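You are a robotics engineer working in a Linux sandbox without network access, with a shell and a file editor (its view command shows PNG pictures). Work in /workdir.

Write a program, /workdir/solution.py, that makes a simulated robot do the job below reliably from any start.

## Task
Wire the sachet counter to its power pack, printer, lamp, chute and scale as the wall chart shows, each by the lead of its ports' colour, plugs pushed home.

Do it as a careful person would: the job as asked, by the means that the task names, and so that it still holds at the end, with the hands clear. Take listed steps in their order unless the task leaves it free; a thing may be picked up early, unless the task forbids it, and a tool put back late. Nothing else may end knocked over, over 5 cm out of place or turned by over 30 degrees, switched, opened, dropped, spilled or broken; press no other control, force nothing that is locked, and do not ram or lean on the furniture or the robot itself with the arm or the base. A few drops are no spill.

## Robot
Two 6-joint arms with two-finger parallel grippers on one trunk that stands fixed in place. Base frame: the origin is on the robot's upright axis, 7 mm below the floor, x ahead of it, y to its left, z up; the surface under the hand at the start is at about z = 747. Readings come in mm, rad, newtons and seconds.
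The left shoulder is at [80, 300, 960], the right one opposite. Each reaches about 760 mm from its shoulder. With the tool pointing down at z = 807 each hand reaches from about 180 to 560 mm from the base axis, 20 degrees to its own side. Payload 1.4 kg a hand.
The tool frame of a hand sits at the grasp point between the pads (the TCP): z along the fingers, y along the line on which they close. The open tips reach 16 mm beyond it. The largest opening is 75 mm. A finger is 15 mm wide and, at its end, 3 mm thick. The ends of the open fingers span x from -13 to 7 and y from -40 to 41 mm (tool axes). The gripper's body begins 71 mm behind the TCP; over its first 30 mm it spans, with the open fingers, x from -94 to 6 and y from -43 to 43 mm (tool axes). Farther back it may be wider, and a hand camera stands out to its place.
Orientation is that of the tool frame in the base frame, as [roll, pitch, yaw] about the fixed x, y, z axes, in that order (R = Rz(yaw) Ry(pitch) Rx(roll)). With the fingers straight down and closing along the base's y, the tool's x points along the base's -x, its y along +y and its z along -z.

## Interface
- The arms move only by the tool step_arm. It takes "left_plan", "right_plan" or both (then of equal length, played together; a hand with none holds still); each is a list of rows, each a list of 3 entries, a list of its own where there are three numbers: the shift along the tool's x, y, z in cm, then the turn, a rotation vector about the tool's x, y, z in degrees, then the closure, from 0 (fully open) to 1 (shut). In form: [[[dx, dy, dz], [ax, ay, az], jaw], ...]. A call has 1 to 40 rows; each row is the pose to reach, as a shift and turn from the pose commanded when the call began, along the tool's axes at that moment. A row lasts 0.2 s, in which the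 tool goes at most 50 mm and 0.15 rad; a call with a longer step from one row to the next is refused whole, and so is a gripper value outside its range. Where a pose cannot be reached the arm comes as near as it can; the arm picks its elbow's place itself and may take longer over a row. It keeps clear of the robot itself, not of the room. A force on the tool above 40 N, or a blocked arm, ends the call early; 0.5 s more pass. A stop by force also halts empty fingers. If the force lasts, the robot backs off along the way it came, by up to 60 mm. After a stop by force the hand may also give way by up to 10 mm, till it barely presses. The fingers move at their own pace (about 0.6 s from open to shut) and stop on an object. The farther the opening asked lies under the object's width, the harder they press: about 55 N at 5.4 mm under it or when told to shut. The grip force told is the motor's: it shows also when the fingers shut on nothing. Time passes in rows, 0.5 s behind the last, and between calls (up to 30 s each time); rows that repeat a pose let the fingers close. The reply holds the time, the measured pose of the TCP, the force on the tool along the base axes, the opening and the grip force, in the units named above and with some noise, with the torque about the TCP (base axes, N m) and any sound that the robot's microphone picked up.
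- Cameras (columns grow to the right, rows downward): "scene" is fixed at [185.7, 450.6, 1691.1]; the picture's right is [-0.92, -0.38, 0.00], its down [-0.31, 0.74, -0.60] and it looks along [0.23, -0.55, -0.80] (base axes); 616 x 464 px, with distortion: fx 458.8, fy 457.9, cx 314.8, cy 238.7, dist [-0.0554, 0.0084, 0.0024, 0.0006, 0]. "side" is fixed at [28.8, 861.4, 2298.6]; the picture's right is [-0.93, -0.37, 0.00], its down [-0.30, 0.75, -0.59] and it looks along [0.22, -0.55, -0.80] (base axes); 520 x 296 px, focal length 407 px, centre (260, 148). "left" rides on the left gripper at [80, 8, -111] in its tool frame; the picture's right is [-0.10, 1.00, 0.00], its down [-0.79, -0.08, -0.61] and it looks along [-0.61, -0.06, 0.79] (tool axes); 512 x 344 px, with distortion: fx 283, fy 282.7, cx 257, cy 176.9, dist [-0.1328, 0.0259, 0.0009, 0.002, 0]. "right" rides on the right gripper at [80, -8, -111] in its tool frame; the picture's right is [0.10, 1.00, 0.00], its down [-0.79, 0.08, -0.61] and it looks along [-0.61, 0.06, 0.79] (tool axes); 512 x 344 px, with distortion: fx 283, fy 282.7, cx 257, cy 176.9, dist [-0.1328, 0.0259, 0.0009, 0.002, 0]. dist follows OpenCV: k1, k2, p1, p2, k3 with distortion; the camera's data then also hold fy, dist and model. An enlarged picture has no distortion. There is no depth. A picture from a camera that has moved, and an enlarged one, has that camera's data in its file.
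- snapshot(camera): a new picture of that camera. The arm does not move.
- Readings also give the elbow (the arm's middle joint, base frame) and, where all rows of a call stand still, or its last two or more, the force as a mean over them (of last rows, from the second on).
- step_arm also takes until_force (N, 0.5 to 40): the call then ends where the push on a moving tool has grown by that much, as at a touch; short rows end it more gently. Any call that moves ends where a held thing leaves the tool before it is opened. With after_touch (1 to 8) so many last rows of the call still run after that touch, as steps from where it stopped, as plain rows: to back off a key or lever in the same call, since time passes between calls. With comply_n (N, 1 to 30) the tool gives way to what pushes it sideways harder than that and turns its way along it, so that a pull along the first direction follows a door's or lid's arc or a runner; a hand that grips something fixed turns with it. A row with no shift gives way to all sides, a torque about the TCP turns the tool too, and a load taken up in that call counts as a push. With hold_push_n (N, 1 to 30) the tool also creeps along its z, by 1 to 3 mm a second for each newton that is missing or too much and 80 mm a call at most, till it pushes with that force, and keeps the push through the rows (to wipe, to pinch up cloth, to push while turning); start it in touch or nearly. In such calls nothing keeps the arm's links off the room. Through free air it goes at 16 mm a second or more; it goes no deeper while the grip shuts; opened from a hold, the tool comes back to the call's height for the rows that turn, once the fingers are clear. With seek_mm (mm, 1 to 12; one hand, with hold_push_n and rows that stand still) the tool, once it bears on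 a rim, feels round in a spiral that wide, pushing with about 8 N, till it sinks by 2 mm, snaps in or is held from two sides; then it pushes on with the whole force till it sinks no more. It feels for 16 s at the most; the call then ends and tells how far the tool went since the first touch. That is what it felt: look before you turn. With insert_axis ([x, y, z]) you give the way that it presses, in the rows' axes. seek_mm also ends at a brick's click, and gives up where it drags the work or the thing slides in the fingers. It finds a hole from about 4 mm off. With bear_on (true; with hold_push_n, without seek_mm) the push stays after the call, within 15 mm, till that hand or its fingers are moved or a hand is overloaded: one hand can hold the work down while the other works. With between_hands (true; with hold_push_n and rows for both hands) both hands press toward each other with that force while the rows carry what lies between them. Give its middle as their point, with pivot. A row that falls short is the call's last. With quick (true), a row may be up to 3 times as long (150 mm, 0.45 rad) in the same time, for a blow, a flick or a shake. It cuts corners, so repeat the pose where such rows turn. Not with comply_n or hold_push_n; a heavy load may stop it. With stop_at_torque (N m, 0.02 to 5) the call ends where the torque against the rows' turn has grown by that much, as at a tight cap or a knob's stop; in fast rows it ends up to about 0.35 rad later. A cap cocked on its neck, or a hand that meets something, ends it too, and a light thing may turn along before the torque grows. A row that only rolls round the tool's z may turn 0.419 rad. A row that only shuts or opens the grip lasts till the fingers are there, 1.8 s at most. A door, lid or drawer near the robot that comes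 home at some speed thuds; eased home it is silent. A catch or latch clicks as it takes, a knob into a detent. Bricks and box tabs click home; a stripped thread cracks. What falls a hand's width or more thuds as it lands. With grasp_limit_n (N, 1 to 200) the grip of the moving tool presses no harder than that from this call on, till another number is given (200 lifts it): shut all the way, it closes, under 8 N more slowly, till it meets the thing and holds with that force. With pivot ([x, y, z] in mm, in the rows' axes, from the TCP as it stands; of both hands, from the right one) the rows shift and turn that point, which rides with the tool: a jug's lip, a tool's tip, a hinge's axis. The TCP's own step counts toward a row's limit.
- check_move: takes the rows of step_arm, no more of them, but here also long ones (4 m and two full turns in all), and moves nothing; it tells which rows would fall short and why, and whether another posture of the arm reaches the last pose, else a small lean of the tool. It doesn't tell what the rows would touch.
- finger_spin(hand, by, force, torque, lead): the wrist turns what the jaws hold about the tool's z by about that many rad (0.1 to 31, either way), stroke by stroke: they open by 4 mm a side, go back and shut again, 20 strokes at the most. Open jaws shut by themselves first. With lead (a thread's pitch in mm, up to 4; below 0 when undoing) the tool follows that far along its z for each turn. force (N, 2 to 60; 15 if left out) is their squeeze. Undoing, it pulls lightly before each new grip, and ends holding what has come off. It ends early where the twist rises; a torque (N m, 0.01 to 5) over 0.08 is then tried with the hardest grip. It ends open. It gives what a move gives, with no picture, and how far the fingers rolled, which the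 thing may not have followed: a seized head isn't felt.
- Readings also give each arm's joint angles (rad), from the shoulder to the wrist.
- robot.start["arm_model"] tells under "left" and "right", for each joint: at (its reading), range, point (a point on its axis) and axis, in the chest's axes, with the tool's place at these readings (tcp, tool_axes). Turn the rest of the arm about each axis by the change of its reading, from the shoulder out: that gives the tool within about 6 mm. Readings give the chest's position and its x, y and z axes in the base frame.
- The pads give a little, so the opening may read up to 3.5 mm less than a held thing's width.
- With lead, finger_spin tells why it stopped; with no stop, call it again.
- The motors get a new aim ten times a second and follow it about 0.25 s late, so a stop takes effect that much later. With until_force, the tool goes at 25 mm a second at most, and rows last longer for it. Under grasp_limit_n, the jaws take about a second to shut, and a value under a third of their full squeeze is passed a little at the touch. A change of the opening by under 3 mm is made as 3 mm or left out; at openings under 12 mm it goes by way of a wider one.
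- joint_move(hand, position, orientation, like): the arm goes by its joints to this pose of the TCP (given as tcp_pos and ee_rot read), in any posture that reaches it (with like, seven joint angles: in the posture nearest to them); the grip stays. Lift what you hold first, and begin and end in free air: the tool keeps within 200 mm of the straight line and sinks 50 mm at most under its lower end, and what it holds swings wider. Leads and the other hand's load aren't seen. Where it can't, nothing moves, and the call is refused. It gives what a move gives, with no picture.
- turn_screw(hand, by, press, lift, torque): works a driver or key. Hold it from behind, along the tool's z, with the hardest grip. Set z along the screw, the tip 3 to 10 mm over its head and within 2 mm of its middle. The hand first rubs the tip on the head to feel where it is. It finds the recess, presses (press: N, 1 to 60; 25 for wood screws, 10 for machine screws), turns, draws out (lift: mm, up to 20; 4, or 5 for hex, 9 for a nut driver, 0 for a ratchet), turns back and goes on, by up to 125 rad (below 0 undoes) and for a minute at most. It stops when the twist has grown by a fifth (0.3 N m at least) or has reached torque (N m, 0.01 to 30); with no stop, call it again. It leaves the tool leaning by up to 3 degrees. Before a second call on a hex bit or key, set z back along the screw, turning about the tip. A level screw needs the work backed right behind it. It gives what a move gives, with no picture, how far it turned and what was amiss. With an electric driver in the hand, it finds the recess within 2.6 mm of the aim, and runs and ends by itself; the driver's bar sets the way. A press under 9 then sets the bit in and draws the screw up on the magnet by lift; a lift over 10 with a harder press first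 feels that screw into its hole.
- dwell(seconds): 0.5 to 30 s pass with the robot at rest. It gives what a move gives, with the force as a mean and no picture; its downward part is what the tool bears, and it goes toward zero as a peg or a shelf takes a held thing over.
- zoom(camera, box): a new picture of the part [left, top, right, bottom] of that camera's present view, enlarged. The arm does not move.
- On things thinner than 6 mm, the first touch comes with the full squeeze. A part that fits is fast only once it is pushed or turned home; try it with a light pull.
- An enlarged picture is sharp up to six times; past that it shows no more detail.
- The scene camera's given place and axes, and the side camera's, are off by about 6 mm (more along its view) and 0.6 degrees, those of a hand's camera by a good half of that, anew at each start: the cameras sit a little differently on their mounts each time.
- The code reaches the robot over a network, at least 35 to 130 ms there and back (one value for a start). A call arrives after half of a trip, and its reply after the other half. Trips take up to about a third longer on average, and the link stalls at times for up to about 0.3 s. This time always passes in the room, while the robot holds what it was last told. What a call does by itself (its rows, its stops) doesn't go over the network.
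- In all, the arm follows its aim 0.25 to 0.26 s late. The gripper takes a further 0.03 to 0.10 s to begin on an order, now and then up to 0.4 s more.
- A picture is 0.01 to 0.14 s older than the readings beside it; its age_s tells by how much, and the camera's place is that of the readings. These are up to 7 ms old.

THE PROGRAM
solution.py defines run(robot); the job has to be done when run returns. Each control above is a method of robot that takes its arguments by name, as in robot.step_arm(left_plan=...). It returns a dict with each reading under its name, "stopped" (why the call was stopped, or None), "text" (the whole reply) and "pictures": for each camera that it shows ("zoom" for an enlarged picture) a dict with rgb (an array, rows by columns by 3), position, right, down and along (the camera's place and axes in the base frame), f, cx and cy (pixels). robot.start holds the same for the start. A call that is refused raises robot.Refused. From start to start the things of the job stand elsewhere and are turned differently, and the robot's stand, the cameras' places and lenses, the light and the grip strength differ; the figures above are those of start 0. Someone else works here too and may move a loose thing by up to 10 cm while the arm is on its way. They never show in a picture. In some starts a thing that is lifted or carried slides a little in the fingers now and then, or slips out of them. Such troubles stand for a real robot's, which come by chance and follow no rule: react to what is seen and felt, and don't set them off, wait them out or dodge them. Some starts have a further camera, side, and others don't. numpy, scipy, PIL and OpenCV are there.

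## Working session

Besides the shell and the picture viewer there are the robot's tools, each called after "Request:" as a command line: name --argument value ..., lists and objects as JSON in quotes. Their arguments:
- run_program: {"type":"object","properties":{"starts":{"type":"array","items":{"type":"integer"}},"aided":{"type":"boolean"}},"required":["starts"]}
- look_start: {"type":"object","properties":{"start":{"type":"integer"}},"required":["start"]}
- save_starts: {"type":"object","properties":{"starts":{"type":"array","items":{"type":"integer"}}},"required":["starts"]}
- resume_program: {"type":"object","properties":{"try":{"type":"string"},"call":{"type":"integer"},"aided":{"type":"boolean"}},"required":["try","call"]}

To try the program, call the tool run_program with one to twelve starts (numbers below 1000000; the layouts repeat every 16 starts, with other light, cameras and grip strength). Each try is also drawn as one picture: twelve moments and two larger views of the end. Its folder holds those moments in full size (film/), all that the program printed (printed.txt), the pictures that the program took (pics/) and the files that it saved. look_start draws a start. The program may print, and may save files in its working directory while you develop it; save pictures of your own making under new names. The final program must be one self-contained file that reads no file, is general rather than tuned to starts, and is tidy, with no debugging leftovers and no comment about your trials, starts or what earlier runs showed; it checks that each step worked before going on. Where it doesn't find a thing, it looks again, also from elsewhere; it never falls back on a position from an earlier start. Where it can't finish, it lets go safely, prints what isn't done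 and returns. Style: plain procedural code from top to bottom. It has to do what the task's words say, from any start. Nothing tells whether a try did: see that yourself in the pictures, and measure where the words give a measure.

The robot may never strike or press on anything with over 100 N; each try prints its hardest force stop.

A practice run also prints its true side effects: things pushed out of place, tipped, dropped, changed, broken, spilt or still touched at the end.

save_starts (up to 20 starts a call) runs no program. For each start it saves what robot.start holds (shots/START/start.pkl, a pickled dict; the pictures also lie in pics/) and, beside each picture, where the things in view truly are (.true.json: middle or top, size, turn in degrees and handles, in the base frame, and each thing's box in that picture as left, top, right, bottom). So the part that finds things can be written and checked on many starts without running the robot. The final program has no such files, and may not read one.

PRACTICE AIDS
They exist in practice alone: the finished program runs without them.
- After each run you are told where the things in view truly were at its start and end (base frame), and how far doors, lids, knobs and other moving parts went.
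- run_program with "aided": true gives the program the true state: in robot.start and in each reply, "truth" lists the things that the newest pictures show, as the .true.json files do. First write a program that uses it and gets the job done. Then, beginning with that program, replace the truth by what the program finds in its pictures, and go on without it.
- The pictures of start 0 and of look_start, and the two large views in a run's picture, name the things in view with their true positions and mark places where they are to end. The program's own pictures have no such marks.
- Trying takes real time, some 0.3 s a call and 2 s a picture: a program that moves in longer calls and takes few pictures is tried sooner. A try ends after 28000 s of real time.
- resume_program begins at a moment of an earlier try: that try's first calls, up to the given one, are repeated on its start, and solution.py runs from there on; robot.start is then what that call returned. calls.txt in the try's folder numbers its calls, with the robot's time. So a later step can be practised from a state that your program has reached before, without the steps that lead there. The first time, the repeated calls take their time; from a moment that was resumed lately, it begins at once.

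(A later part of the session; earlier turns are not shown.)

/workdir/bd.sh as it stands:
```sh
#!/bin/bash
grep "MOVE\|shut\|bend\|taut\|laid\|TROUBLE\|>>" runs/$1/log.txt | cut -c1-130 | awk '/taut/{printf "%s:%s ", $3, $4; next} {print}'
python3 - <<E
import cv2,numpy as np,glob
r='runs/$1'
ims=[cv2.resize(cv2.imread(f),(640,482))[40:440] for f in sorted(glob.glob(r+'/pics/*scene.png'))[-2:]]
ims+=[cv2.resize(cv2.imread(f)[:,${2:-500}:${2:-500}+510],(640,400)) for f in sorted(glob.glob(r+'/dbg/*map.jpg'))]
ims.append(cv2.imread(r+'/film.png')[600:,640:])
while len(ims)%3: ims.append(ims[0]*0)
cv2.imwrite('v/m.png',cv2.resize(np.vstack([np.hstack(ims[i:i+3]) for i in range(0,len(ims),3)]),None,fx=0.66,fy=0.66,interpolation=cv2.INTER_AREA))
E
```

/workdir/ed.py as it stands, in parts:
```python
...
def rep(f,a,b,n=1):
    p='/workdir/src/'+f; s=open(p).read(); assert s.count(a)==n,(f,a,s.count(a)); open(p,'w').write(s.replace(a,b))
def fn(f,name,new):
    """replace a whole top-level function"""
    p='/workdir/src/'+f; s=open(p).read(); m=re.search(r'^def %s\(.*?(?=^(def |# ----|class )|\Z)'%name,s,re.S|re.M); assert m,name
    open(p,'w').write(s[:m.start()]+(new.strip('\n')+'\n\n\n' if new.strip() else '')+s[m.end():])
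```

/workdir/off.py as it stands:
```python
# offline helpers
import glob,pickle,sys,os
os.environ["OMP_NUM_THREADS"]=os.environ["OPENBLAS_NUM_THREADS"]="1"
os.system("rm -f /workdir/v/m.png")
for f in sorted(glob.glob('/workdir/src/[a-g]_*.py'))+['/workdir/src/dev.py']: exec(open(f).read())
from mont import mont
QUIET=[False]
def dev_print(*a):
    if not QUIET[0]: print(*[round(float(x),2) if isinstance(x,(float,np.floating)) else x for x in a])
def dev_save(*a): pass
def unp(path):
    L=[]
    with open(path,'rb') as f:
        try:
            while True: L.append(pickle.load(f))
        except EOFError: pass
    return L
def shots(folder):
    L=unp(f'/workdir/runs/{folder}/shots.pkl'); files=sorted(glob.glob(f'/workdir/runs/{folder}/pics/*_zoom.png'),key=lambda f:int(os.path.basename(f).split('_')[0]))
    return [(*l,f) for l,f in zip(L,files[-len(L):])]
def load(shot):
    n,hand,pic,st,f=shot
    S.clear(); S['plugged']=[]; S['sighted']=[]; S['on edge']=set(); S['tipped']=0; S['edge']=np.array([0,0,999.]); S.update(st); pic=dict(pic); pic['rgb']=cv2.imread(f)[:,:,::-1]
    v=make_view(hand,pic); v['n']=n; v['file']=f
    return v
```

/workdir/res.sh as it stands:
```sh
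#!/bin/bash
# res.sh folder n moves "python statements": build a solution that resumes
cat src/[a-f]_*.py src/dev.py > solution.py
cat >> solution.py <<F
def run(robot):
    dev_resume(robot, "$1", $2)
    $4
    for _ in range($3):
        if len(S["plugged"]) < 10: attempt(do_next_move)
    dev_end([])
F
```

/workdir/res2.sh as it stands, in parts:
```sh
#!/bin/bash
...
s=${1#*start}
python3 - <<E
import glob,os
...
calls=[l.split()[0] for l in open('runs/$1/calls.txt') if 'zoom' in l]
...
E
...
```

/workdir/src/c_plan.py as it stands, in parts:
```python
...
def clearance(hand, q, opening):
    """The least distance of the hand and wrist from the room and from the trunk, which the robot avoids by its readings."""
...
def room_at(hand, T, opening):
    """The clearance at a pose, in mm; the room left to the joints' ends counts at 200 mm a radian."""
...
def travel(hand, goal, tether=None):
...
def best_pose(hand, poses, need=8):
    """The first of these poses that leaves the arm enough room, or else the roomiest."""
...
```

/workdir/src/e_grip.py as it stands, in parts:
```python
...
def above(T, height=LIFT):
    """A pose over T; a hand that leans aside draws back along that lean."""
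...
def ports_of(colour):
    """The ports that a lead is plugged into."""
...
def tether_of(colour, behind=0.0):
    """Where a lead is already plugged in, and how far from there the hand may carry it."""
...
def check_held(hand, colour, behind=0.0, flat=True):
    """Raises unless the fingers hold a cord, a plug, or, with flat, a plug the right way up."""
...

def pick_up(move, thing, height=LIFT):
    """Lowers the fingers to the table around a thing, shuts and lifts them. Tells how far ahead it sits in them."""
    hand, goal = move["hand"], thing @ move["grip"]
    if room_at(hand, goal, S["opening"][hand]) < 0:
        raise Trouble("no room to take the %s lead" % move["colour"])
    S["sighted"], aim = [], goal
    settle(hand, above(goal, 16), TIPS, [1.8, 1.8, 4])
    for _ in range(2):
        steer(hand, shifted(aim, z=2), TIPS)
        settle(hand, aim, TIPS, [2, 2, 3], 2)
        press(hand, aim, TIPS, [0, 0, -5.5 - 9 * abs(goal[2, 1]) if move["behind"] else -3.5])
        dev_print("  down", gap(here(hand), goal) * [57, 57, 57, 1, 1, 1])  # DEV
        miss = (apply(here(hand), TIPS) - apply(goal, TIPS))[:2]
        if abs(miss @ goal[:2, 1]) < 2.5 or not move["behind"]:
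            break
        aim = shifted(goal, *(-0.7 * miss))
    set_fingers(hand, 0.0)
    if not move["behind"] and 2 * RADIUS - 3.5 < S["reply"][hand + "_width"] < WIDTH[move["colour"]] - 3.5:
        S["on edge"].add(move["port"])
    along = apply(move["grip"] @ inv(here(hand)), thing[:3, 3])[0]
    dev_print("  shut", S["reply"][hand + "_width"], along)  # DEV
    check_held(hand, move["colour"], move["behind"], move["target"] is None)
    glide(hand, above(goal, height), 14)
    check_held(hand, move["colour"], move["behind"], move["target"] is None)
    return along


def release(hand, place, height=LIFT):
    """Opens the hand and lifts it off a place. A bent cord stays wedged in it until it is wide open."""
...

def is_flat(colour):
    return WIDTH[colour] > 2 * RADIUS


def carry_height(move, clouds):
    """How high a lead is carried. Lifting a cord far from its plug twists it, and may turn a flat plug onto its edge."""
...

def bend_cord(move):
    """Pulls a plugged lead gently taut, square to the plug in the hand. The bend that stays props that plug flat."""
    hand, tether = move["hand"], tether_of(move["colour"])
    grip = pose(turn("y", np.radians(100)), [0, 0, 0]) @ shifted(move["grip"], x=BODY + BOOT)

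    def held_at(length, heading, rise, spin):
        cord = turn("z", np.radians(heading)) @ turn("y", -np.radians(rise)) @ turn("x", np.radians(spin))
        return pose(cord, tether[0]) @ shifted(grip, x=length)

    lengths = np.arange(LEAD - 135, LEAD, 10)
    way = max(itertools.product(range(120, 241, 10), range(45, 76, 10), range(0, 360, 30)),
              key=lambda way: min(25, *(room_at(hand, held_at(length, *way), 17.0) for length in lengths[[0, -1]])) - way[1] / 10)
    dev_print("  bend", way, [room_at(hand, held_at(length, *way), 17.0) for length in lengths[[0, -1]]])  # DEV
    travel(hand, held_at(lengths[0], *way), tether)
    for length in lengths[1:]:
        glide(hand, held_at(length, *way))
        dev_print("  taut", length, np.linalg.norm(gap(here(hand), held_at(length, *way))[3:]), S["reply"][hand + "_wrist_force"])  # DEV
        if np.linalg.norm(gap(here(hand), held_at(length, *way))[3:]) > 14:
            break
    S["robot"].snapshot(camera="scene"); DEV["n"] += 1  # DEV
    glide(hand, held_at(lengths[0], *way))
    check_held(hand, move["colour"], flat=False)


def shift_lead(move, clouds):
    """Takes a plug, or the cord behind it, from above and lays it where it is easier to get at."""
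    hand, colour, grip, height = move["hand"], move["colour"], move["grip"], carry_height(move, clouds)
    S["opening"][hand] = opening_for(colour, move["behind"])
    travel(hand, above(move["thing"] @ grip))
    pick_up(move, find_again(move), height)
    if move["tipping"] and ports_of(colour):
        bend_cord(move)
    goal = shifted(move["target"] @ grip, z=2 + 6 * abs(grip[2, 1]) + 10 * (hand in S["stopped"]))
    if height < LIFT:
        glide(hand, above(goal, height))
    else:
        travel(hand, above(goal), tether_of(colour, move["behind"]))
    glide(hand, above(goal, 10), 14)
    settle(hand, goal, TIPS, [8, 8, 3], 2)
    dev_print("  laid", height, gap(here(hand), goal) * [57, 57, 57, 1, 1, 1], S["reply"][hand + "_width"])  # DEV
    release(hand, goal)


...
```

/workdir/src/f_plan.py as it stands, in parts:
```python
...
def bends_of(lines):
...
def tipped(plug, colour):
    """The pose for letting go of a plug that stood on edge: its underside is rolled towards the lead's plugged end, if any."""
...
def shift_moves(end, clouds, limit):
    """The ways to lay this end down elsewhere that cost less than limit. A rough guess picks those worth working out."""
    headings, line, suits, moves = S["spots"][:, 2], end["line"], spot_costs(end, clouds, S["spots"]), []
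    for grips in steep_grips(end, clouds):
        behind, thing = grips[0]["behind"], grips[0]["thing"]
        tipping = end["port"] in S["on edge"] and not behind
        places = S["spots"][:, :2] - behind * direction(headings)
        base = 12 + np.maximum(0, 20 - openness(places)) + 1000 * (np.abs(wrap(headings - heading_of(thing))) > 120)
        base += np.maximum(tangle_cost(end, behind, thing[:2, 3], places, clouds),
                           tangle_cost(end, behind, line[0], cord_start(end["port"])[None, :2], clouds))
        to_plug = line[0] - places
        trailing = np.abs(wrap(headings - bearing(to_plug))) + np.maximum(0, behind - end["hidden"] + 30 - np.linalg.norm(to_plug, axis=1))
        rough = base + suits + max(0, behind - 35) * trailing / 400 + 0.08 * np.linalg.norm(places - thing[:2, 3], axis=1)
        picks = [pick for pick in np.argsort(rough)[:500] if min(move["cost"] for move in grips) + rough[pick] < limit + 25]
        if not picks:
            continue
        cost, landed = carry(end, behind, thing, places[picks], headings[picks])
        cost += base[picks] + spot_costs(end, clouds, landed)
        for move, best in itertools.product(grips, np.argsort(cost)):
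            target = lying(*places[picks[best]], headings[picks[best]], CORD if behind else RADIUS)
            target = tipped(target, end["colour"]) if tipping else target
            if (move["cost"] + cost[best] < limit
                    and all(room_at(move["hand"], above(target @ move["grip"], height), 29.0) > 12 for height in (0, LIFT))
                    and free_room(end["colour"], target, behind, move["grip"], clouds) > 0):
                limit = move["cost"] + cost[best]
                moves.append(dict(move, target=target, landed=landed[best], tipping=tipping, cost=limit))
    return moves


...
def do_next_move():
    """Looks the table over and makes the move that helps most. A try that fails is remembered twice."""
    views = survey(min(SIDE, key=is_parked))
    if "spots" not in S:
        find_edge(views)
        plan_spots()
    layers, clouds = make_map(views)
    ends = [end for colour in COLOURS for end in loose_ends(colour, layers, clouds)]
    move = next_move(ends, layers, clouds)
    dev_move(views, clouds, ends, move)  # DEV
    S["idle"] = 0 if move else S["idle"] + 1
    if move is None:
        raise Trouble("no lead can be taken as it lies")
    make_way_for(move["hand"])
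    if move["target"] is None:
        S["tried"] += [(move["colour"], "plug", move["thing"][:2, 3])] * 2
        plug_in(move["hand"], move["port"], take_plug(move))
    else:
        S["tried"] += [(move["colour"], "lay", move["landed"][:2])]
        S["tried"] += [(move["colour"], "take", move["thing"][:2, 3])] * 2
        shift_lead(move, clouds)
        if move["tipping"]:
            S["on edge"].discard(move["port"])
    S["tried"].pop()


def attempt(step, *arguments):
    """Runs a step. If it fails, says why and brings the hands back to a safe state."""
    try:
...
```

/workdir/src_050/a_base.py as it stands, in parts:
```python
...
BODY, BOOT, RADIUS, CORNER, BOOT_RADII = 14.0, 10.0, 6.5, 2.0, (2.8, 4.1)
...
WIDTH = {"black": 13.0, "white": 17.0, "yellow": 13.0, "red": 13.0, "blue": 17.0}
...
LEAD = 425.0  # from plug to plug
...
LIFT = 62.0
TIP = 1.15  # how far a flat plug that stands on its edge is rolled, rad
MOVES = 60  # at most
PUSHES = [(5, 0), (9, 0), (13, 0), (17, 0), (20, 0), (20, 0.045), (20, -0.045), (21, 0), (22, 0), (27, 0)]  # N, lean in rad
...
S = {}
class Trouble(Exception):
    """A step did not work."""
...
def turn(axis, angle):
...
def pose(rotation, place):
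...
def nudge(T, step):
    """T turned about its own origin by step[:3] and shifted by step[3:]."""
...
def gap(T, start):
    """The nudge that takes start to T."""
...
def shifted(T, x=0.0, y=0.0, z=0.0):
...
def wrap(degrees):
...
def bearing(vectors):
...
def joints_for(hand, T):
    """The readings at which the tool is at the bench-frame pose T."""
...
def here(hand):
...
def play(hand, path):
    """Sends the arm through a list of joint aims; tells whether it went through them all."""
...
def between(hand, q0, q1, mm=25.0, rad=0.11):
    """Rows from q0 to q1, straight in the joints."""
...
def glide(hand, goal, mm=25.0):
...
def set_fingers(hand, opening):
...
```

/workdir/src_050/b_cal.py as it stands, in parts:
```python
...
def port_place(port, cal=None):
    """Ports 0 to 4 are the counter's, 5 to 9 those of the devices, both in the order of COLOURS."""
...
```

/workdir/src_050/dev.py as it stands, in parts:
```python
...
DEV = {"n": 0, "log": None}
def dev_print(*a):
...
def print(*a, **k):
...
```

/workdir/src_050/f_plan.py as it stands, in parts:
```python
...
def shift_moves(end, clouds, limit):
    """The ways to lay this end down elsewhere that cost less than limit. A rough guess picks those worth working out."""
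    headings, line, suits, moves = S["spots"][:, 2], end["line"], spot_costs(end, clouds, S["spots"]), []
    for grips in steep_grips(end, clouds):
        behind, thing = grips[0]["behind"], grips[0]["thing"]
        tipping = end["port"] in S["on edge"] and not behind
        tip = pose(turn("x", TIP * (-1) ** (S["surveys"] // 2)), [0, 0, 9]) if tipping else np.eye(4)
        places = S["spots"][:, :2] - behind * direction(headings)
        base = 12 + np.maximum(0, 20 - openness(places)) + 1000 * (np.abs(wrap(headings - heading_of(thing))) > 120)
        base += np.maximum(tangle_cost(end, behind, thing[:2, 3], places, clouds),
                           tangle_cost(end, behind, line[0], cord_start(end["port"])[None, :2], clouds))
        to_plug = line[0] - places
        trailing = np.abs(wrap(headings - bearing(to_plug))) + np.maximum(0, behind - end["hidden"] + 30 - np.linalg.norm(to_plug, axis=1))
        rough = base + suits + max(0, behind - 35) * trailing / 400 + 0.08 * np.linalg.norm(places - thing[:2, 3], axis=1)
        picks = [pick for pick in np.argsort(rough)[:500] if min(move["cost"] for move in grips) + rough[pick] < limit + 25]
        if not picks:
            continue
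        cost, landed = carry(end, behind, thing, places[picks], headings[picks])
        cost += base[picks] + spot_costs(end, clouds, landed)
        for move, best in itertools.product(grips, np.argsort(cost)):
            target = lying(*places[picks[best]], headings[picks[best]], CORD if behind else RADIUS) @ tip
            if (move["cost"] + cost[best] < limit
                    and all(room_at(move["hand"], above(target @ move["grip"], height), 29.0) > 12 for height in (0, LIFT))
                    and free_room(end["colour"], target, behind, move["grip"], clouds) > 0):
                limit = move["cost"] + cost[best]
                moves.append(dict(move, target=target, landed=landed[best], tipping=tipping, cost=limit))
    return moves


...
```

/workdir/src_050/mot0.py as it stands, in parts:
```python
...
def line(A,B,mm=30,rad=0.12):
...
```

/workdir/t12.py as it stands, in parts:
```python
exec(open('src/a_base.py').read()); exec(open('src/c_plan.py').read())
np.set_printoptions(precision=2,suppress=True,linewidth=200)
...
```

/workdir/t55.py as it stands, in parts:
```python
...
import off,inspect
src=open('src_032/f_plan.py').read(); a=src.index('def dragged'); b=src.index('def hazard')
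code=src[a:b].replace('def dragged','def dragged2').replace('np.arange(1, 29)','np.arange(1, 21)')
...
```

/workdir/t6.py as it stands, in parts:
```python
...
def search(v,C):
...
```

View /workdir/v/m.png

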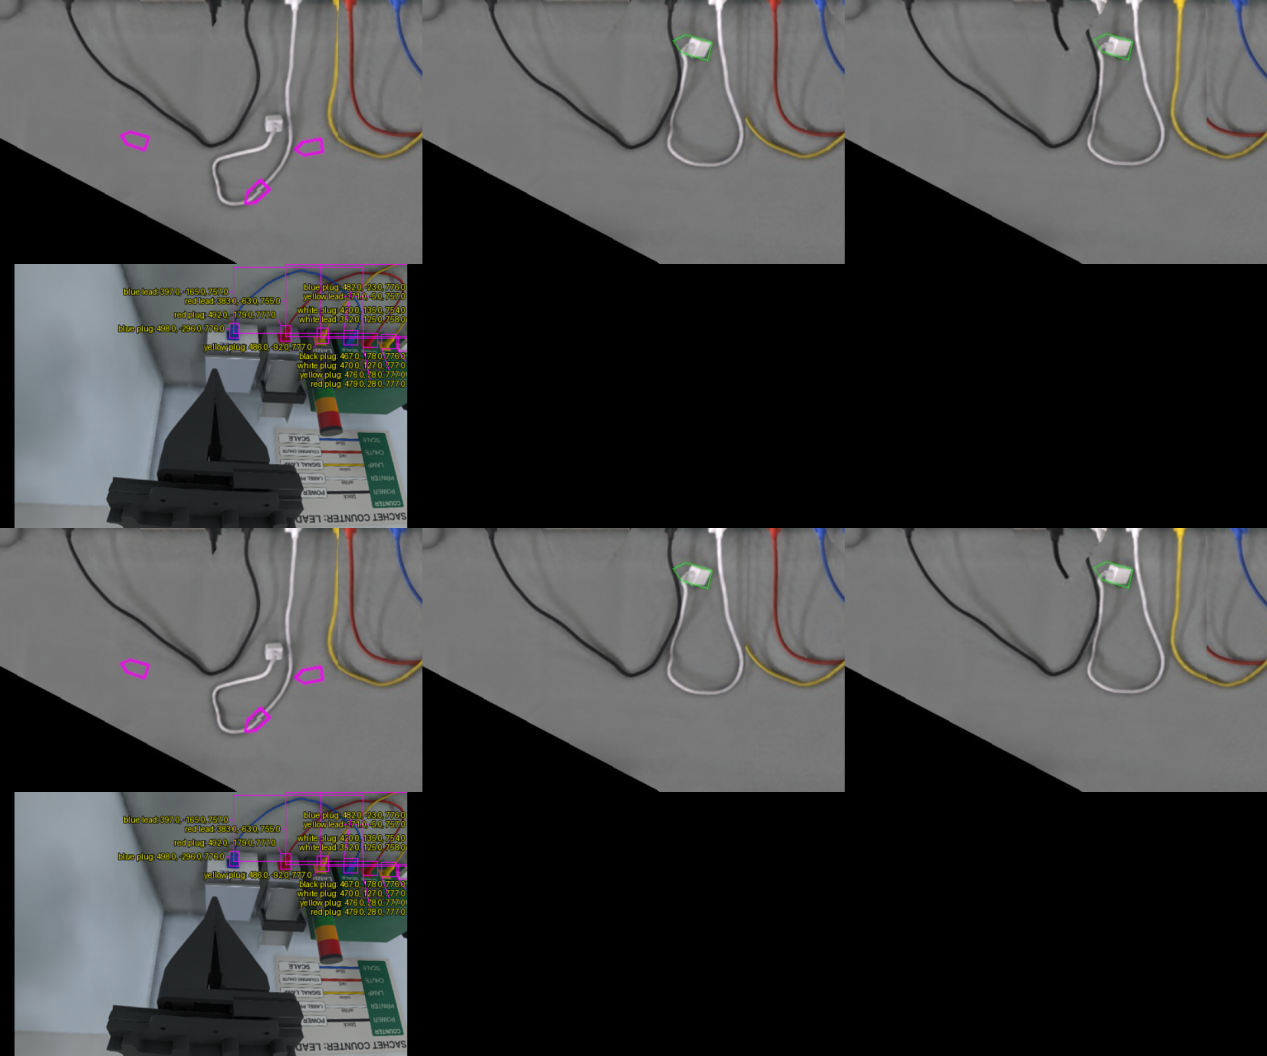

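```bash
cd /workdir && python3 - <<'E'
from ed import *
fn('e_grip.py','bend_cord','''def bend_cord(move):
    """Pulls a plugged lead gently taut, square to the plug in the hand. The bend that stays props that plug flat."""
    hand, tether, lengths = move["hand"], tether_of(move["colour"]), np.arange(LEAD - 135, LEAD, 10)
    grip = pose(turn("x", move["tipping"] * np.pi / 2) @ turn("y", np.radians(100)), [0, 0, 0]) @ shifted(move["grip"], x=BODY + BOOT)

    def merit(way):
        turning = np.linalg.norm(gap(way[0], move["target"] @ move["grip"])[:3])
        return min(25, room_at(hand, way[0], 17.0), room_at(hand, way[-1], 17.0)) - 10 * turning

    cords = [pose(turn("z", heading) @ turn("y", -rise), tether[0])
             for heading in np.radians(range(120, 241, 10)) for rise in np.radians([35, 45, 55, 65])]
    way = max(([cord @ shifted(grip, x=length) for length in lengths] for cord in cords), key=merit)
    dev_print("  bend", move["tipping"], gap(way[1], way[0])[3:], merit(way))  # DEV
    travel(hand, way[0], tether)
    for T in itertools.takewhile(lambda T: room_at(hand, T, 17.0) > 5, way[1:]):
        glide(hand, T)
        held_back = np.linalg.norm(T[:3, 3] - tether[0]) - np.linalg.norm(here(hand)[:3, 3] - tether[0])
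        dev_print("  taut", round(np.linalg.norm(T[:3, 3] - tether[0])), held_back, S["reply"][hand + "_wrist_force"])  # DEV
        if held_back > 14:
            break
    glide(hand, way[0])
    check_held(hand, move["colour"], flat=False)
''')
fn('f_plan.py','tipped','''def tipping_side(end):
    """The way to roll a plug that stands on its edge: with the curl of a plugged lead, else each way in turn."""
    tether = tether_of(end["colour"])
    if not tether:
        return (-1) ** (S["surveys"] // 2)
    return 1 if bends_of(end["line"][::3]).sum() < 60 * np.sign(tether[0][1] - port_place(end["port"])[1]) else -1
''')
rep('f_plan.py','''        tipping = end["port"] in S["on edge"] and not behind
''','''        tipping = tipping_side(end) if end["port"] in S["on edge"] and not behind else 0
        tip = pose(turn("x", TIP * tipping), [0, 0, 9 * abs(tipping)])
''')
rep('f_plan.py','''CORD if behind else RADIUS)
            target = tipped(target, end["colour"]) if tipping else target
''','''CORD if behind else RADIUS) @ tip
''')
rep('f_plan.py','''        to_plug = line[0] - places
''','''        if tipping:
            astray = np.abs(wrap(bearing(line[-1] - places) - headings - 80 * tipping))
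            base += 2 * np.maximum(0, astray - 35) if ports_of(end["colour"]) else 40
        to_plug = line[0] - places
''')
E
grep -n "zoom" runs/054_start4004/calls.txt | awk -F: '$1>1370 && $1<1400{printf "%s ",$1}'; ./res2.sh 049_start4004 050_start4004 1241 3 "S['plugged'] = [0,1,2,3,4,5,7,8,9]; S['on edge'].add(6)" >/dev/null
```

```text
1379 1380 1383 1384 1389 1390 1393 1394 1397 
```

Request:
resume_program --try "054_start4004" --call 1378 --aided true

```text
start 4004: the program ran to its end; ended at 1723 s after 116 calls; force stops 0; side effects: none; picture: runs/056_start4004/film.png
truly, at the start (base frame, mm): black lead middle [275.0, 197.0, 739.0]; black plug middle [337.0, 383.0, 743.0], turned -54.0 degrees; black plug middle [296.0, -15.0, 743.0], turned -174.0 degrees; white lead middle [426.0, 105.0, 742.0]; white plug middle [369.0, 289.0, 743.0], turned 48.0 degrees; white plug middle [413.0, -107.0, 743.0], turned -180.0 degrees; yellow lead middle [196.0, -22.0, 738.0]; yellow plug middle [250.0, 186.0, 743.0], turned -8.0 degrees; yellow plug middle [221.0, -216.0, 743.0], turned -129.0 degrees; red lead middle [438.0, 47.0, 740.0]; red plug middle [462.0, 262.0, 743.0], turned -13.0 degrees; red plug middle [455.0, -169.0, 743.0], turned -168.0 degrees; blue lead middle [447.0, 134.0, 739.0]; blue plug middle [405.0, 347.0, 743.0], turned 13.0 degrees; blue plug middle [462.0, -81.0, 743.0], turned 174.0 degrees; large check weight middle [460.0, 463.0, 769.0], turned 3.0 degrees
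truly, at the end (base frame, mm): black lead middle [366.0, 242.0, 757.0]; black plug middle [456.0, 374.0, 776.0], turned -84.0 degrees; black plug middle [467.0, 178.0, 776.0], turned -88.0 degrees; white lead middle [327.0, 211.0, 756.0]; white plug middle [346.0, 350.0, 746.0], turned 74.0 degrees; white plug middle [470.0, 128.0, 777.0], turned -87.0 degrees; yellow lead middle [371.0, -5.0, 757.0]; yellow plug middle [476.0, 78.0, 777.0], turned -86.0 degrees; yellow plug middle [486.0, -92.0, 777.0], turned -86.0 degrees; red lead middle [383.0, -63.0, 755.0]; red plug middle [479.0, 28.0, 777.0], turned -87.0 degrees; red plug middle [492.0, -179.0, 777.0], turned -87.0 degrees; blue lead middle [397.0, -165.0, 757.0]; blue plug middle [482.0, -23.0, 776.0], turned -85.0 degrees; blue plug middle [498.0, -296.0, 776.0], turned -88.0 degrees; large check weight middle [460.0, 463.0, 769.0], turned 3.0 degrees
home 0 plugged 9 setbacks 2
```

```bash
cd /workdir && sed -i "s#^ims=\[cv2.resize(cv2.imread(f),(640,482)).*#ims=[cv2.resize(cv2.imread(f),(640,400)) for f in sorted(glob.glob(r+'/dbg/*fit.jpg'))[:2]]#" bd.sh; ./bd.sh 056_start4004 150
```

```text
[1611.2|22] MOVE left white 6 behind 0 [array([-133.,   46.,  -90.]), array([-110.,  290.,   20.])] grip [ 0.3  0.  -1. ] 53 
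[1635.8|35]   shut 12.3 1.14
[1637.4|36]   bend -1 [-4.97  2.87  8.19] 11.49
308:5.96 318:3.6 328:4.86 338:4.97 348:5.77 357:5.74 367:6.2 377:7.2 387:8.76 397:9.53 407:14.05 [1660.8|55]   laid 62.0 [ 0.13  0.44 -0.34 -1.55 -0.81 -2.07] 12.0
[1679.2|77] MOVE left white 6 behind 0 [array([-121.,  282.,  -15.])] grip [ 0.7  0.  -0.7] 4 
[1689.7|83] TROUBLE the white plug is not where it was expected
[1708.2|106] MOVE left white 6 behind 0 [array([-122.,  283.,  -20.])] grip [ 0.7  0.  -0.7] 32 
[1718.8|112] TROUBLE the white plug is not where it was expected
```

View /workdir/v/m.png

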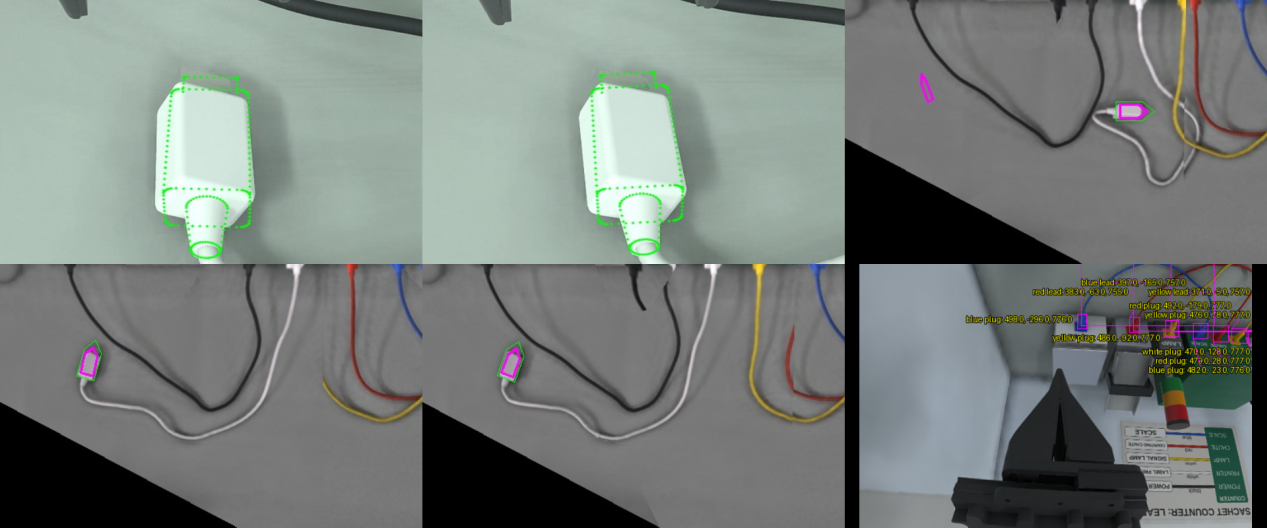

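```bash
cd /workdir && cat > t69.py <<'E'
import glob,re
for f in sorted(glob.glob('runs/0[2-5]*/log.txt')):
    if f[5:8] not in ('023','024','028','031','032','041','048','050'): continue
    seq={}; cur=None
    for l in open(f):
        m=re.search(r'MOVE \w+ (\w+) (\d) behind (\S+) (.*?) grip',l)
        if m:
            cur=(m[1],m[2]) if m[1] in('white','blue') else None
            if cur: seq.setdefault(cur,[]).append(('c' if float(m[3]) else 's' if m[4].count('array')>1 else 'P'))
        elif cur and ' shut ' in l and len(seq[cur][-1])==1 and seq[cur][-1]!='c': seq[cur][-1]+=l.split('shut')[1].split()[0]
        elif cur and 'TROUBLE' in l and 'expected' in l: seq[cur][-1]+='?'
    for k,v in seq.items():
        ws=[float(x.strip('sP?')) for x in v if re.search(r'\d',x)]
        if any(w>17.5 or 9<w<13.5 for w in ws) or any('?' in x for x in v): print(f[5:-8],k[0],k[1],' '.join(v[:22]))
E
python3 t69.py
```

```text
023_start0 blue 9 P16.0 s16.1 P16.1 s16.1 P16.1 P16.1 s16.1 P16.0 s16.0 s17.7 P16.1 s16.1 P16.1 s16.3 P16.1 c P16.3 c s16.1 P16.0 c P16.1
023_start10 white 6 s17.8 P16.0
023_start12 white 6 c s11.8 c c c c c s16.0 P16.3
023_start8 blue 9 s17.7 P16.2
023_start8 blue 4 c s18.0 P15.9
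024_start18 white 6 s17.9 P16.0
024_start25 blue 4 s17.7 c c P16.2
024_start25 white 6 s18.6 P15.9
024_start43 blue 4 c c P11.8 P12.1 s12.1 P12.1 s12.1 P12.1 s12.1 P12.1 s12.1 P12.1 c P? s6.8 c s12.1 c P12.1 P12.1 c P
028_start17 blue 9 s17.6 s16.2 P16.1
028_start24 white 1 c P12.1 s12.2 s12.2 s16.2 P16.2
028_start41 blue 9 s18.0 P16.2
028_start41 blue 4 s17.7 P16.2
028_start75 white 6 c s17.6 P16.1
028_start75 blue 4 c c P11.8 c s16.1 P16.1
031_start200 blue 9 s17.9 P16.0
031_start201 blue 4 s18.0 P16.0
031_start201 white 6 s18.4 P16.2
032_start1003 blue 4 c s18.0 P16.0
032_start1010 white 6 s17.7 P16.0
032_start212 white 1 s17.9 P16.1
032_start215 blue 4 c c c P12.1 s12.1 P? s12.1 s12.1 P12.1 s12.1 c P12.1 s12.1 s12.1 s12.1 P12.1 s12.1 P12.1 s s12.1 P12.1 s12.1
041_start2996 white 1 s17.8 P16.1
041_start3004 blue 4 s17.8 P16.0
041_start3005 blue 4 c P? P? c c c c P12.1 s12.1 s12.2 s12.2 s12.2 s12.2 s12.1 c c c c s12.1 P12.1 s12.1 P12.1
041_start3008 blue 4 s17.6 P16.1
048_start3028 white 1 s18.2 P16.0
048_start3028 blue 9 s18.2 P16.0
048_start3028 blue 4 s16.3 c s17.9 c s16.0 P16.0
048_start3031 blue 9 c c s18.3 P16.4
048_start3032 blue 9 s18.3 P16.1
048_start3035 blue 9 s17.8 P16.1
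048_start3051 blue 9 s18.2 P16.0
050_start4011 blue 9 c s12.2 s12.0 P12.2 s12.2 P16.3
```

```bash
cd /workdir && python3 - <<'E'
from ed import *
rep('e_grip.py','''def pick_up(move, thing, height=LIFT):''','''def slant(move):
    """About how many degrees a flat plug is from lying flat, told by its width between the fingers."""
    width, flat = S["reply"][move["hand"] + "_width"], WIDTH[move["colour"]]
    if move["behind"] or not is_flat(move["colour"]):
        return 0
    if 2 * RADIUS - 3.5 < width < flat - 3.5:
        return 90
    return 35 if flat + 1 < width < flat + 4 and abs(move["grip"][2, 1]) < 0.1 else 0


def pick_up(move, thing, height=LIFT):''')
rep('e_grip.py','''    if not move["behind"] and 2 * RADIUS - 3.5 < S["reply"][hand + "_width"] < WIDTH[move["colour"]] - 3.5:
        S["on edge"].add(move["port"])
''','''    if slant(move):
        S["on edge"].add(move["port"])
''')
rep('e_grip.py','''    grip = pose(turn("x", move["tipping"] * np.pi / 2) @ turn("y", np.radians(100)), [0, 0, 0]) @ shifted(move["grip"], x=BODY + BOOT)
''','''    spin, bend, roll = np.radians([90 * move["tipping"], 100, (slant(move) - 90 + SPRING_BACK) * move["tipping"]])
    grip = pose(turn("x", spin) @ turn("y", bend) @ turn("x", roll), [0, 0, 0]) @ shifted(move["grip"], x=BODY + BOOT)
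''')
rep('e_grip.py','held_back > 14','held_back > 17')
rep('e_grip.py','''    if move["tipping"] and ports_of(colour):
        bend_cord(move)
''','''    if move["tipping"]:
        S["on edge"].discard(move["port"])
        if not slant(move):
            raise Trouble("the %s plug lies flat after all" % colour)
        if ports_of(colour):
            bend_cord(move)
''')
rep('f_plan.py','''        if move["tipping"]:
            S["on edge"].discard(move["port"])
''','')
rep('a_base.py','''MOVES = 60''','''SPRING_BACK = 20  # how far the cord rolls it back, degrees
MOVES = 60''')
fn('e_grip.py','is_flat','')
rep('e_grip.py','''def slant(move):''','''def is_flat(colour):
    return WIDTH[colour] > 2 * RADIUS


def slant(move):''')
E
./res2.sh 049_start4004 050_start4004 1241 4 "S['plugged'] = [0,1,2,3,4,5,7,8,9]; S['on edge'].add(6)" >/dev/null
```

```text
(no output)
```

Request:
resume_program --try "054_start4004" --call 1378 --aided true

```text
start 4004: the program ran to its end; ended at 1741 s after 123 calls; force stops 0; side effects: none; picture: runs/057_start4004/film.png
truly, at the start (base frame, mm): black lead middle [275.0, 197.0, 739.0]; black plug middle [337.0, 383.0, 743.0], turned -54.0 degrees; black plug middle [296.0, -15.0, 743.0], turned -174.0 degrees; white lead middle [426.0, 105.0, 742.0]; white plug middle [369.0, 289.0, 743.0], turned 48.0 degrees; white plug middle [413.0, -107.0, 743.0], turned -180.0 degrees; yellow lead middle [196.0, -22.0, 738.0]; yellow plug middle [250.0, 186.0, 743.0], turned -8.0 degrees; yellow plug middle [221.0, -216.0, 743.0], turned -129.0 degrees; red lead middle [438.0, 47.0, 740.0]; red plug middle [462.0, 262.0, 743.0], turned -13.0 degrees; red plug middle [455.0, -169.0, 743.0], turned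 -168.0 degrees; blue lead middle [447.0, 134.0, 739.0]; blue plug middle [405.0, 347.0, 743.0], turned 13.0 degrees; blue plug middle [462.0, -81.0, 743.0], turned 174.0 degrees; large check weight middle [460.0, 463.0, 769.0], turned 3.0 degrees
truly, at the end (base frame, mm): black lead middle [366.0, 242.0, 757.0]; black plug middle [456.0, 374.0, 776.0], turned -84.0 degrees; black plug middle [468.0, 178.0, 776.0], turned -88.0 degrees; white lead middle [369.0, 172.0, 768.0]; white plug middle [462.0, 272.0, 776.0], turned 93.0 degrees; white plug middle [470.0, 127.0, 777.0], turned -84.0 degrees; yellow lead middle [371.0, -5.0, 757.0]; yellow plug middle [476.0, 78.0, 777.0], turned -86.0 degrees; yellow plug middle [486.0, -92.0, 777.0], turned -86.0 degrees; red lead middle [383.0, -63.0, 755.0]; red plug middle [479.0, 28.0, 777.0], turned -87.0 degrees; red plug middle [492.0, -179.0, 777.0], turned -87.0 degrees; blue lead middle [397.0, -165.0, 757.0]; blue plug middle [482.0, -23.0, 776.0], turned -85.0 degrees; blue plug middle [498.0, -296.0, 776.0], turned -88.0 degrees; large check weight middle [460.0, 463.0, 769.0], turned 3.0 degrees
home 0 plugged 10 setbacks 0
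```

```bash
cd /workdir && ./bd.sh 057_start4004 150
```

```text
[1611.4|22] MOVE left white 6 behind 0 [array([-133.,   46.,  -90.]), array([-110.,  290.,   20.])] grip [ 0.3  0.  -1. ] 54 
[1634.6|34]   shut 12.3 2.53
[1636.2|35]   bend -1 [-2.72  3.24  9.06] 20.39
307:8.68 317:6.61 327:6.27 337:7.01 347:7.45 357:8.03 367:7.27 377:6.7 387:8.63 397:11.15 407:16.8 417:22.01 [1659.5|55]   laid 62.0 [-0.04  0.38 -0.36 -0.7  -0.38 -2.6 ] 12.0
[1678.2|77] MOVE left white 6 behind 0 [array([-127.,  287.,  -15.])] grip [ 0.7  0.  -0.7] 5 
[1698.2|91]   shut 16.0 1.84
[1734.2|119]    >> ['heard: snap']
```

```bash
cd /workdir && ./res.sh 032_start215 930 4 "pass"
```

```text
(no output)
```

Request:
resume_program --try "032_start215" --call 930

```text
start 215: the program ran to its end; ended at 1230 s after 120 calls; force stops 0; side effects: none; picture: runs/058_start215/film.png
truly, at the start (base frame, mm): black lead middle [423.0, 242.0, 753.0]; black plug middle [415.0, 429.0, 755.0], turned 53.0 degrees; black plug middle [317.0, 62.0, 755.0], turned 142.0 degrees; white lead middle [394.0, 228.0, 752.0]; white plug middle [376.0, 422.0, 755.0], turned -21.0 degrees; white plug middle [450.0, 38.0, 755.0], turned -174.0 degrees; yellow lead middle [246.0, 99.0, 751.0]; yellow plug middle [291.0, 270.0, 755.0], turned -64.0 degrees; yellow plug middle [350.0, -77.0, 755.0], turned -126.0 degrees; red lead middle [493.0, 92.0, 751.0]; red plug middle [494.0, 308.0, 755.0], turned -4.0 degrees; red plug middle [548.0, -115.0, 755.0], turned -153.0 degrees; blue lead middle [375.0, 150.0, 751.0]; blue plug middle [289.0, 341.0, 755.0], turned 43.0 degrees; blue plug middle [433.0, -53.0, 755.0], turned -142.0 degrees; large check weight middle [457.0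, 573.0, 780.0], turned 9.0 degrees
truly, at the end (base frame, mm): black lead middle [373.0, 375.0, 769.0]; black plug middle [461.0, 485.0, 788.0], turned -80.0 degrees; black plug middle [490.0, 289.0, 788.0], turned -82.0 degrees; white lead middle [384.0, 284.0, 763.0]; white plug middle [476.0, 383.0, 788.0], turned -80.0 degrees; white plug middle [498.0, 239.0, 788.0], turned -80.0 degrees; yellow lead middle [412.0, 92.0, 767.0]; yellow plug middle [508.0, 191.0, 788.0], turned -82.0 degrees; yellow plug middle [534.0, 23.0, 788.0], turned -81.0 degrees; red lead middle [429.0, 22.0, 767.0]; red plug middle [516.0, 141.0, 788.0], turned -81.0 degrees; red plug middle [547.0, -63.0, 788.0], turned -82.0 degrees; blue lead middle [458.0, -62.0, 783.0]; blue plug middle [523.0, 92.0, 789.0], turned 99.0 degrees; blue plug middle [564.0, -180.0, 789.0], turned -82.0 degrees; large check weight middle [457.0, 573.0, 780.0], turned 9.0 degrees
home 0 plugged 10 setbacks 0
```

```bash
cd /workdir && ./bd.sh 058_start215; ./res.sh 041_start3005 799 2 "pass"
```

```text
[1107.3|949] MOVE right blue 4 behind 0 [array([-190., -300.,   75.]), array([-210., -285.,   40.])] grip [ 0.  0. -1.] 21 
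[1123.4|959]   shut 12.1 -0.07
[1125.0|960]   bend -1 [-6.96  1.23  7.07] 19.14
306:6.38 316:6.78 326:7.13 336:6.93 346:7.08 356:7.32 366:6.11 375:5.23 385:6.61 395:8.46 405:11.63 415:16.96 425:22.16 [1145.7|980]   laid 62.0 [-0.28  0.23 -0.03 -1.14  0.15 -0.01] 12.1
[1164.4|1002] MOVE right blue 4 behind 0 [array([-244., -287.,    5.])] grip [ 0.6  0.3 -0.7] 18 s24
[1184.3|1016]   shut 16.5 2.5
[1223.9|1046]    >> ['heard: snap']
```

Request:
resume_program --try "041_start3005" --call 799

```text
start 3005: the program ran to its end; ended at 1125 s after 89 calls; force stops 0; side effects: none; picture: runs/059_start3005/film.png
truly, at the start (base frame, mm): black lead middle [317.0, 108.0, 739.0]; black plug middle [268.0, 310.0, 743.0], turned 28.0 degrees; black plug middle [315.0, -105.0, 743.0], turned -177.0 degrees; white lead middle [382.0, 210.0, 739.0]; white plug middle [305.0, 409.0, 743.0], turned 17.0 degrees; white plug middle [402.0, 6.0, 743.0], turned 164.0 degrees; yellow lead middle [272.0, 1.0, 739.0]; yellow plug middle [227.0, 214.0, 743.0], turned 8.0 degrees; yellow plug middle [306.0, -214.0, 743.0], turned -171.0 degrees; red lead middle [439.0, 50.0, 739.0]; red plug middle [418.0, 266.0, 743.0], turned 14.0 degrees; red plug middle [434.0, -168.0, 743.0], turned -179.0 degrees; blue lead middle [343.0, -3.0, 739.0]; blue plug middle [341.0, 211.0, 743.0], turned 2.0 degrees; blue plug middle [413.0, -196.0, 743.0], turned -137.0 degrees; large check weight middle [432.0, 499.0, 769.0], turned 6.0 degrees
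truly, at the end (base frame, mm): black lead middle [342.0, 248.0, 753.0]; black plug middle [432.0, 410.0, 777.0], turned -83.0 degrees; black plug middle [351.0, 39.0, 743.0], turned -169.0 degrees; white lead middle [353.0, 225.0, 756.0]; white plug middle [443.0, 308.0, 777.0], turned -85.0 degrees; white plug middle [458.0, 162.0, 777.0], turned -80.0 degrees; yellow lead middle [268.0, 0.0, 739.0]; yellow plug middle [228.0, 214.0, 743.0], turned 11.0 degrees; red lead middle [385.0, -66.0, 758.0]; red plug middle [472.0, 64.0, 777.0], turned -83.0 degrees; red plug middle [494.0, -142.0, 777.0], turned -84.0 degrees; blue lead middle [365.0, -138.0, 758.0]; blue plug middle [360.0, 8.0, 749.0], turned 128.0 degrees; blue plug middle [506.0, -258.0, 777.0], turned -86.0 degrees
home 0 plugged 6 setbacks 0
```

```bash
cd /workdir && ./bd.sh 059_start3005; ./res.sh 024_start43 680 3 "S['on edge'] = {4}; S.setdefault('suspect', []); S.setdefault('idle', 0)"; python3 - <<'E'
exec(open('off.py').read())
a=unp('runs/024_start43/shots.pkl')[100][3]; b=unp('runs/050_start4011/shots.pkl')[100][3]; print(set(b)-set(a))
E
```

```text
[1022.7|817] MOVE left blue 4 behind 0 [array([ -62., -138.,    5.]), array([-110., -235.,  -20.])] grip [ 0.5  0.  -0.9] 60 
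[1047.4|828]   shut 12.1 1.41
[1049.2|829]   bend -1 [-3.54  6.12  7.07] 17.42
307:2.95 317:3.34 327:3.49 337:2.57 347:2.3 357:3.13 367:5.01 377:6.54 387:9.66 397:13.54 407:18.43 [1068.8|847]   laid 62.0 [-0.29 -0.52  0.44  1.81 -1.76  2.21] 12.0
[1077.2|852]    >> ['heard: thud']
[1091.2|870] MOVE left blue 4 behind 120.0 [array([-176., -138.,   52.]), array([-183., -201.,   20.])] grip [-0.  0. -1.] 91 
[1116.2|881]   shut 2.2 0.61
[1121.7|885]   laid 24 [ 0.16  0.41  0.25  0.47 -0.36  0.51] 2.2
{'on edge'}
```

```bash
cd /workdir && ls runs/059_start3005/film; python3 - <<'E'
import cv2,numpy as np,glob
a=cv2.imread('v/m.png')
fs=[f for f in sorted(glob.glob('runs/059_start3005/film/*.png')) if 1055<int(f.split('_')[-1][:-5])<1090]
ims=[cv2.resize(cv2.imread(f),(a.shape[1]//2,400)) for f in fs]
while len(ims)%2 or not ims: ims.append(np.zeros((400,a.shape[1]//2,3),np.uint8))
b=np.vstack([np.hstack(ims[i:i+2]) for i in range(0,len(ims),2)])
cv2.imwrite('v/m.png',np.vstack([a[:,:b.shape[1]],b]) if fs else a)
E
```

```text
00_1010s.png
01_1010s.png
02_1063s.png
03_1063s.png
04_1063s.png
05_1063s.png
06_1120s.png
07_1120s.png
08_1120s.png
09_1120s.png
10_1125s.png
11_1125s.png[ WARN:0@0.009] global loadsave.cpp:275 findDecoder imread_('v/m.png'): can't open/read file: check file path/integrity
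Traceback (most recent call last):
  File "<stdin>", line 4, in <module>
AttributeError: 'NoneType' object has no attribute 'shape'
```

View /workdir/v/m.png

```text
The path /workdir/v/m.png does not exist. Please provide a valid path.
```

```bash
cd /workdir && ./bd.sh 059_start3005 450 >/dev/null; sed -n '845,856p' runs/059_start3005/calls.txt | tr '\n' ';'; python3 - <<'E'
import cv2,numpy as np,glob,os
a=cv2.imread('v/m.png')
fs=sorted(glob.glob('runs/059_start3005/pics/*zoom.png'),key=lambda f:int(os.path.basename(f).split('_')[0]))
ims=[cv2.imread('runs/059_start3005/film/02_1063s.png')]+[cv2.imread(f)[::-1,::-1] for f in fs[9:11]]
b=np.hstack([cv2.resize(i,(422,300)) for i in ims])
cv2.imwrite('v/m.png',np.vstack([a[:,:b.shape[1]],b]))
E
```

```text
845 1066.0 s step_arm;846 1067.5 s step_arm;847 1068.8 s step_arm;848 1070.1 s step_arm;849 1071.1 s step_arm;850 1072.5 s step_arm;851 1072.6 s check_move;852 1077.2 s step_arm;853 1079.8 s step_arm;854 1081.1 s step_arm;855 1081.2 s zoom;856 1081.3 s zoom;
```

View /workdir/v/m.png

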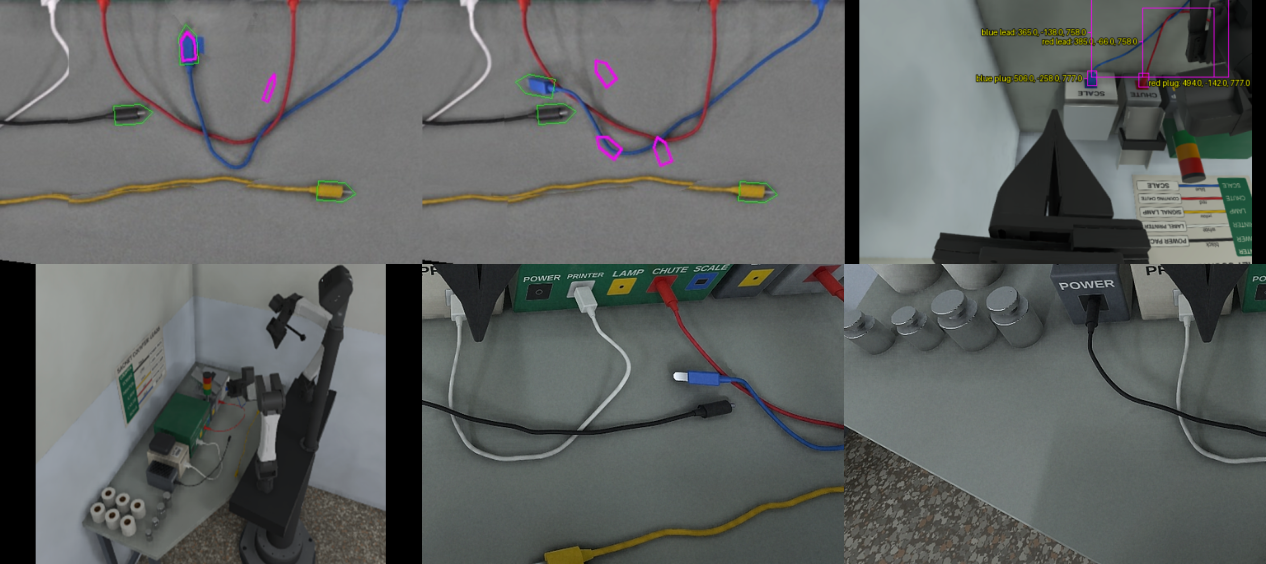

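```bash
cd /workdir && python3 - <<'E'
from ed import *
fn('e_grip.py','release','''def release(hand, place, height=LIFT):
    """Opens the hand and lifts it off a place. A bent cord stays wedged in it until it is wide open.

    A hand that lies on its side first draws its lower finger out and rights itself.
    """
    opening = max(S["opening"][hand], min(S["reply"][hand + "_width"] + 13, 30))
    set_fingers(hand, opening)
    if abs(place[2, 1]) > 0.7:
        out = best_pose(hand, [place @ pose(np.eye(3), [0, 0, -back]) for back in (30, 15, 0)])
        play(hand, between(hand, S["aim"][hand], joints_for(hand, out), 15.0))
        righting = np.r_[np.cross([0, 0, 1], place[:3, 1]) / np.linalg.norm(place[:2, 1]) * np.arcsin(place[2, 1]), 0, 0, 0]
        place = best_pose(hand, [nudge(out, share * righting) for share in (0.8, 0.6, 0.3, 0)])
    for rise in (min(18, height), height):
        q = joints_for(hand, best_pose(hand, [shifted(above(place, rise), x=x) for x in (0, -rise / 3, rise / 3)], 4))
        play(hand, between(hand, S["aim"][hand], q, 15.0))
        S["opening"][hand] = max(opening, min(opening + 2 * clearance(hand, q, opening) - 6, 60))
''')
E
./res.sh 041_start3005 799 3 "pass"
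```

```text
(no output)
```

Request:
resume_program --try "041_start3005" --call 799

```text
start 3005: the program ran to its end; ended at 1237 s after 173 calls; force stops 0; side effects: none; picture: runs/060_start3005/film.png
truly, at the start (base frame, mm): black lead middle [317.0, 108.0, 739.0]; black plug middle [268.0, 310.0, 743.0], turned 28.0 degrees; black plug middle [315.0, -105.0, 743.0], turned -177.0 degrees; white lead middle [382.0, 210.0, 739.0]; white plug middle [305.0, 409.0, 743.0], turned 17.0 degrees; white plug middle [402.0, 6.0, 743.0], turned 164.0 degrees; yellow lead middle [272.0, 1.0, 739.0]; yellow plug middle [227.0, 214.0, 743.0], turned 8.0 degrees; yellow plug middle [306.0, -214.0, 743.0], turned -171.0 degrees; red lead middle [439.0, 50.0, 739.0]; red plug middle [418.0, 266.0, 743.0], turned 14.0 degrees; red plug middle [434.0, -168.0, 743.0], turned -179.0 degrees; blue lead middle [343.0, -3.0, 739.0]; blue plug middle [341.0, 211.0, 743.0], turned 2.0 degrees; blue plug middle [413.0, -196.0, 743.0], turned -137.0 degrees; large check weight middle [432.0, 499.0, 769.0], turned 6.0 degrees
truly, at the end (base frame, mm): black lead middle [342.0, 248.0, 753.0]; black plug middle [432.0, 410.0, 777.0], turned -83.0 degrees; black plug middle [351.0, 39.0, 743.0], turned -168.0 degrees; white lead middle [353.0, 225.0, 756.0]; white plug middle [443.0, 308.0, 777.0], turned -85.0 degrees; white plug middle [458.0, 162.0, 777.0], turned -80.0 degrees; yellow lead middle [334.0, -26.0, 748.0]; yellow plug middle [467.0, 114.0, 777.0], turned -84.0 degrees; yellow plug middle [294.0, -233.0, 743.0], turned -175.0 degrees; red lead middle [382.0, -62.0, 762.0]; red plug middle [472.0, 64.0, 777.0], turned -83.0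 degrees; blue lead middle [410.0, -113.0, 755.0]; blue plug middle [477.0, 15.0, 777.0], turned 96.0 degrees; large check weight middle [432.0, 499.0, 769.0], turned 6.0 degrees; large check weight middle [426.0, 552.0, 769.0], turned 6.0 degrees; small check weight middle [420.0, 606.0, 760.0], turned 6.0 degrees
home 0 plugged 8 setbacks 0
```

```bash
cd /workdir && ./bd.sh 060_start3005; ./res.sh 024_start43 680 3 "S['on edge'] = {4}"
```

```text
[1022.6|817] MOVE left blue 4 behind 0 [array([ -61., -138.,    5.]), array([-110., -235.,  -20.])] grip [ 0.5  0.  -0.9] 60 
[1049.5|830]   shut 12.2 3.53
[1051.3|831]   bend -1 [-3.54  6.12  7.07] 17.42
307:3.7 317:2.22 327:2.46 337:2.05 347:2.75 357:4.38 367:4.65 377:6.8 387:9.65 397:13.24 407:17.6 [1071.2|849]   laid 62.0 [ 0.17  0.17 -0.61  0.84 -1.02  1.18] 12.0
[1095.5|873] MOVE left blue 4 behind 0 [array([ -89., -225.,  -65.])] grip [ 0.7  0.  -0.7] 6 
[1125.0|889]   shut 16.2 10.06
[1160.2|911]    >> ['heard: snap']
[1187.8|939] MOVE right yellow 2 behind 0 [array([-242.,  122.,   95.])] grip [ 0.7  0.  -0.7] 109 
[1210.5|953]   shut 11.3 2.89
[1230.7|968]    >> ['heard: snap']
```

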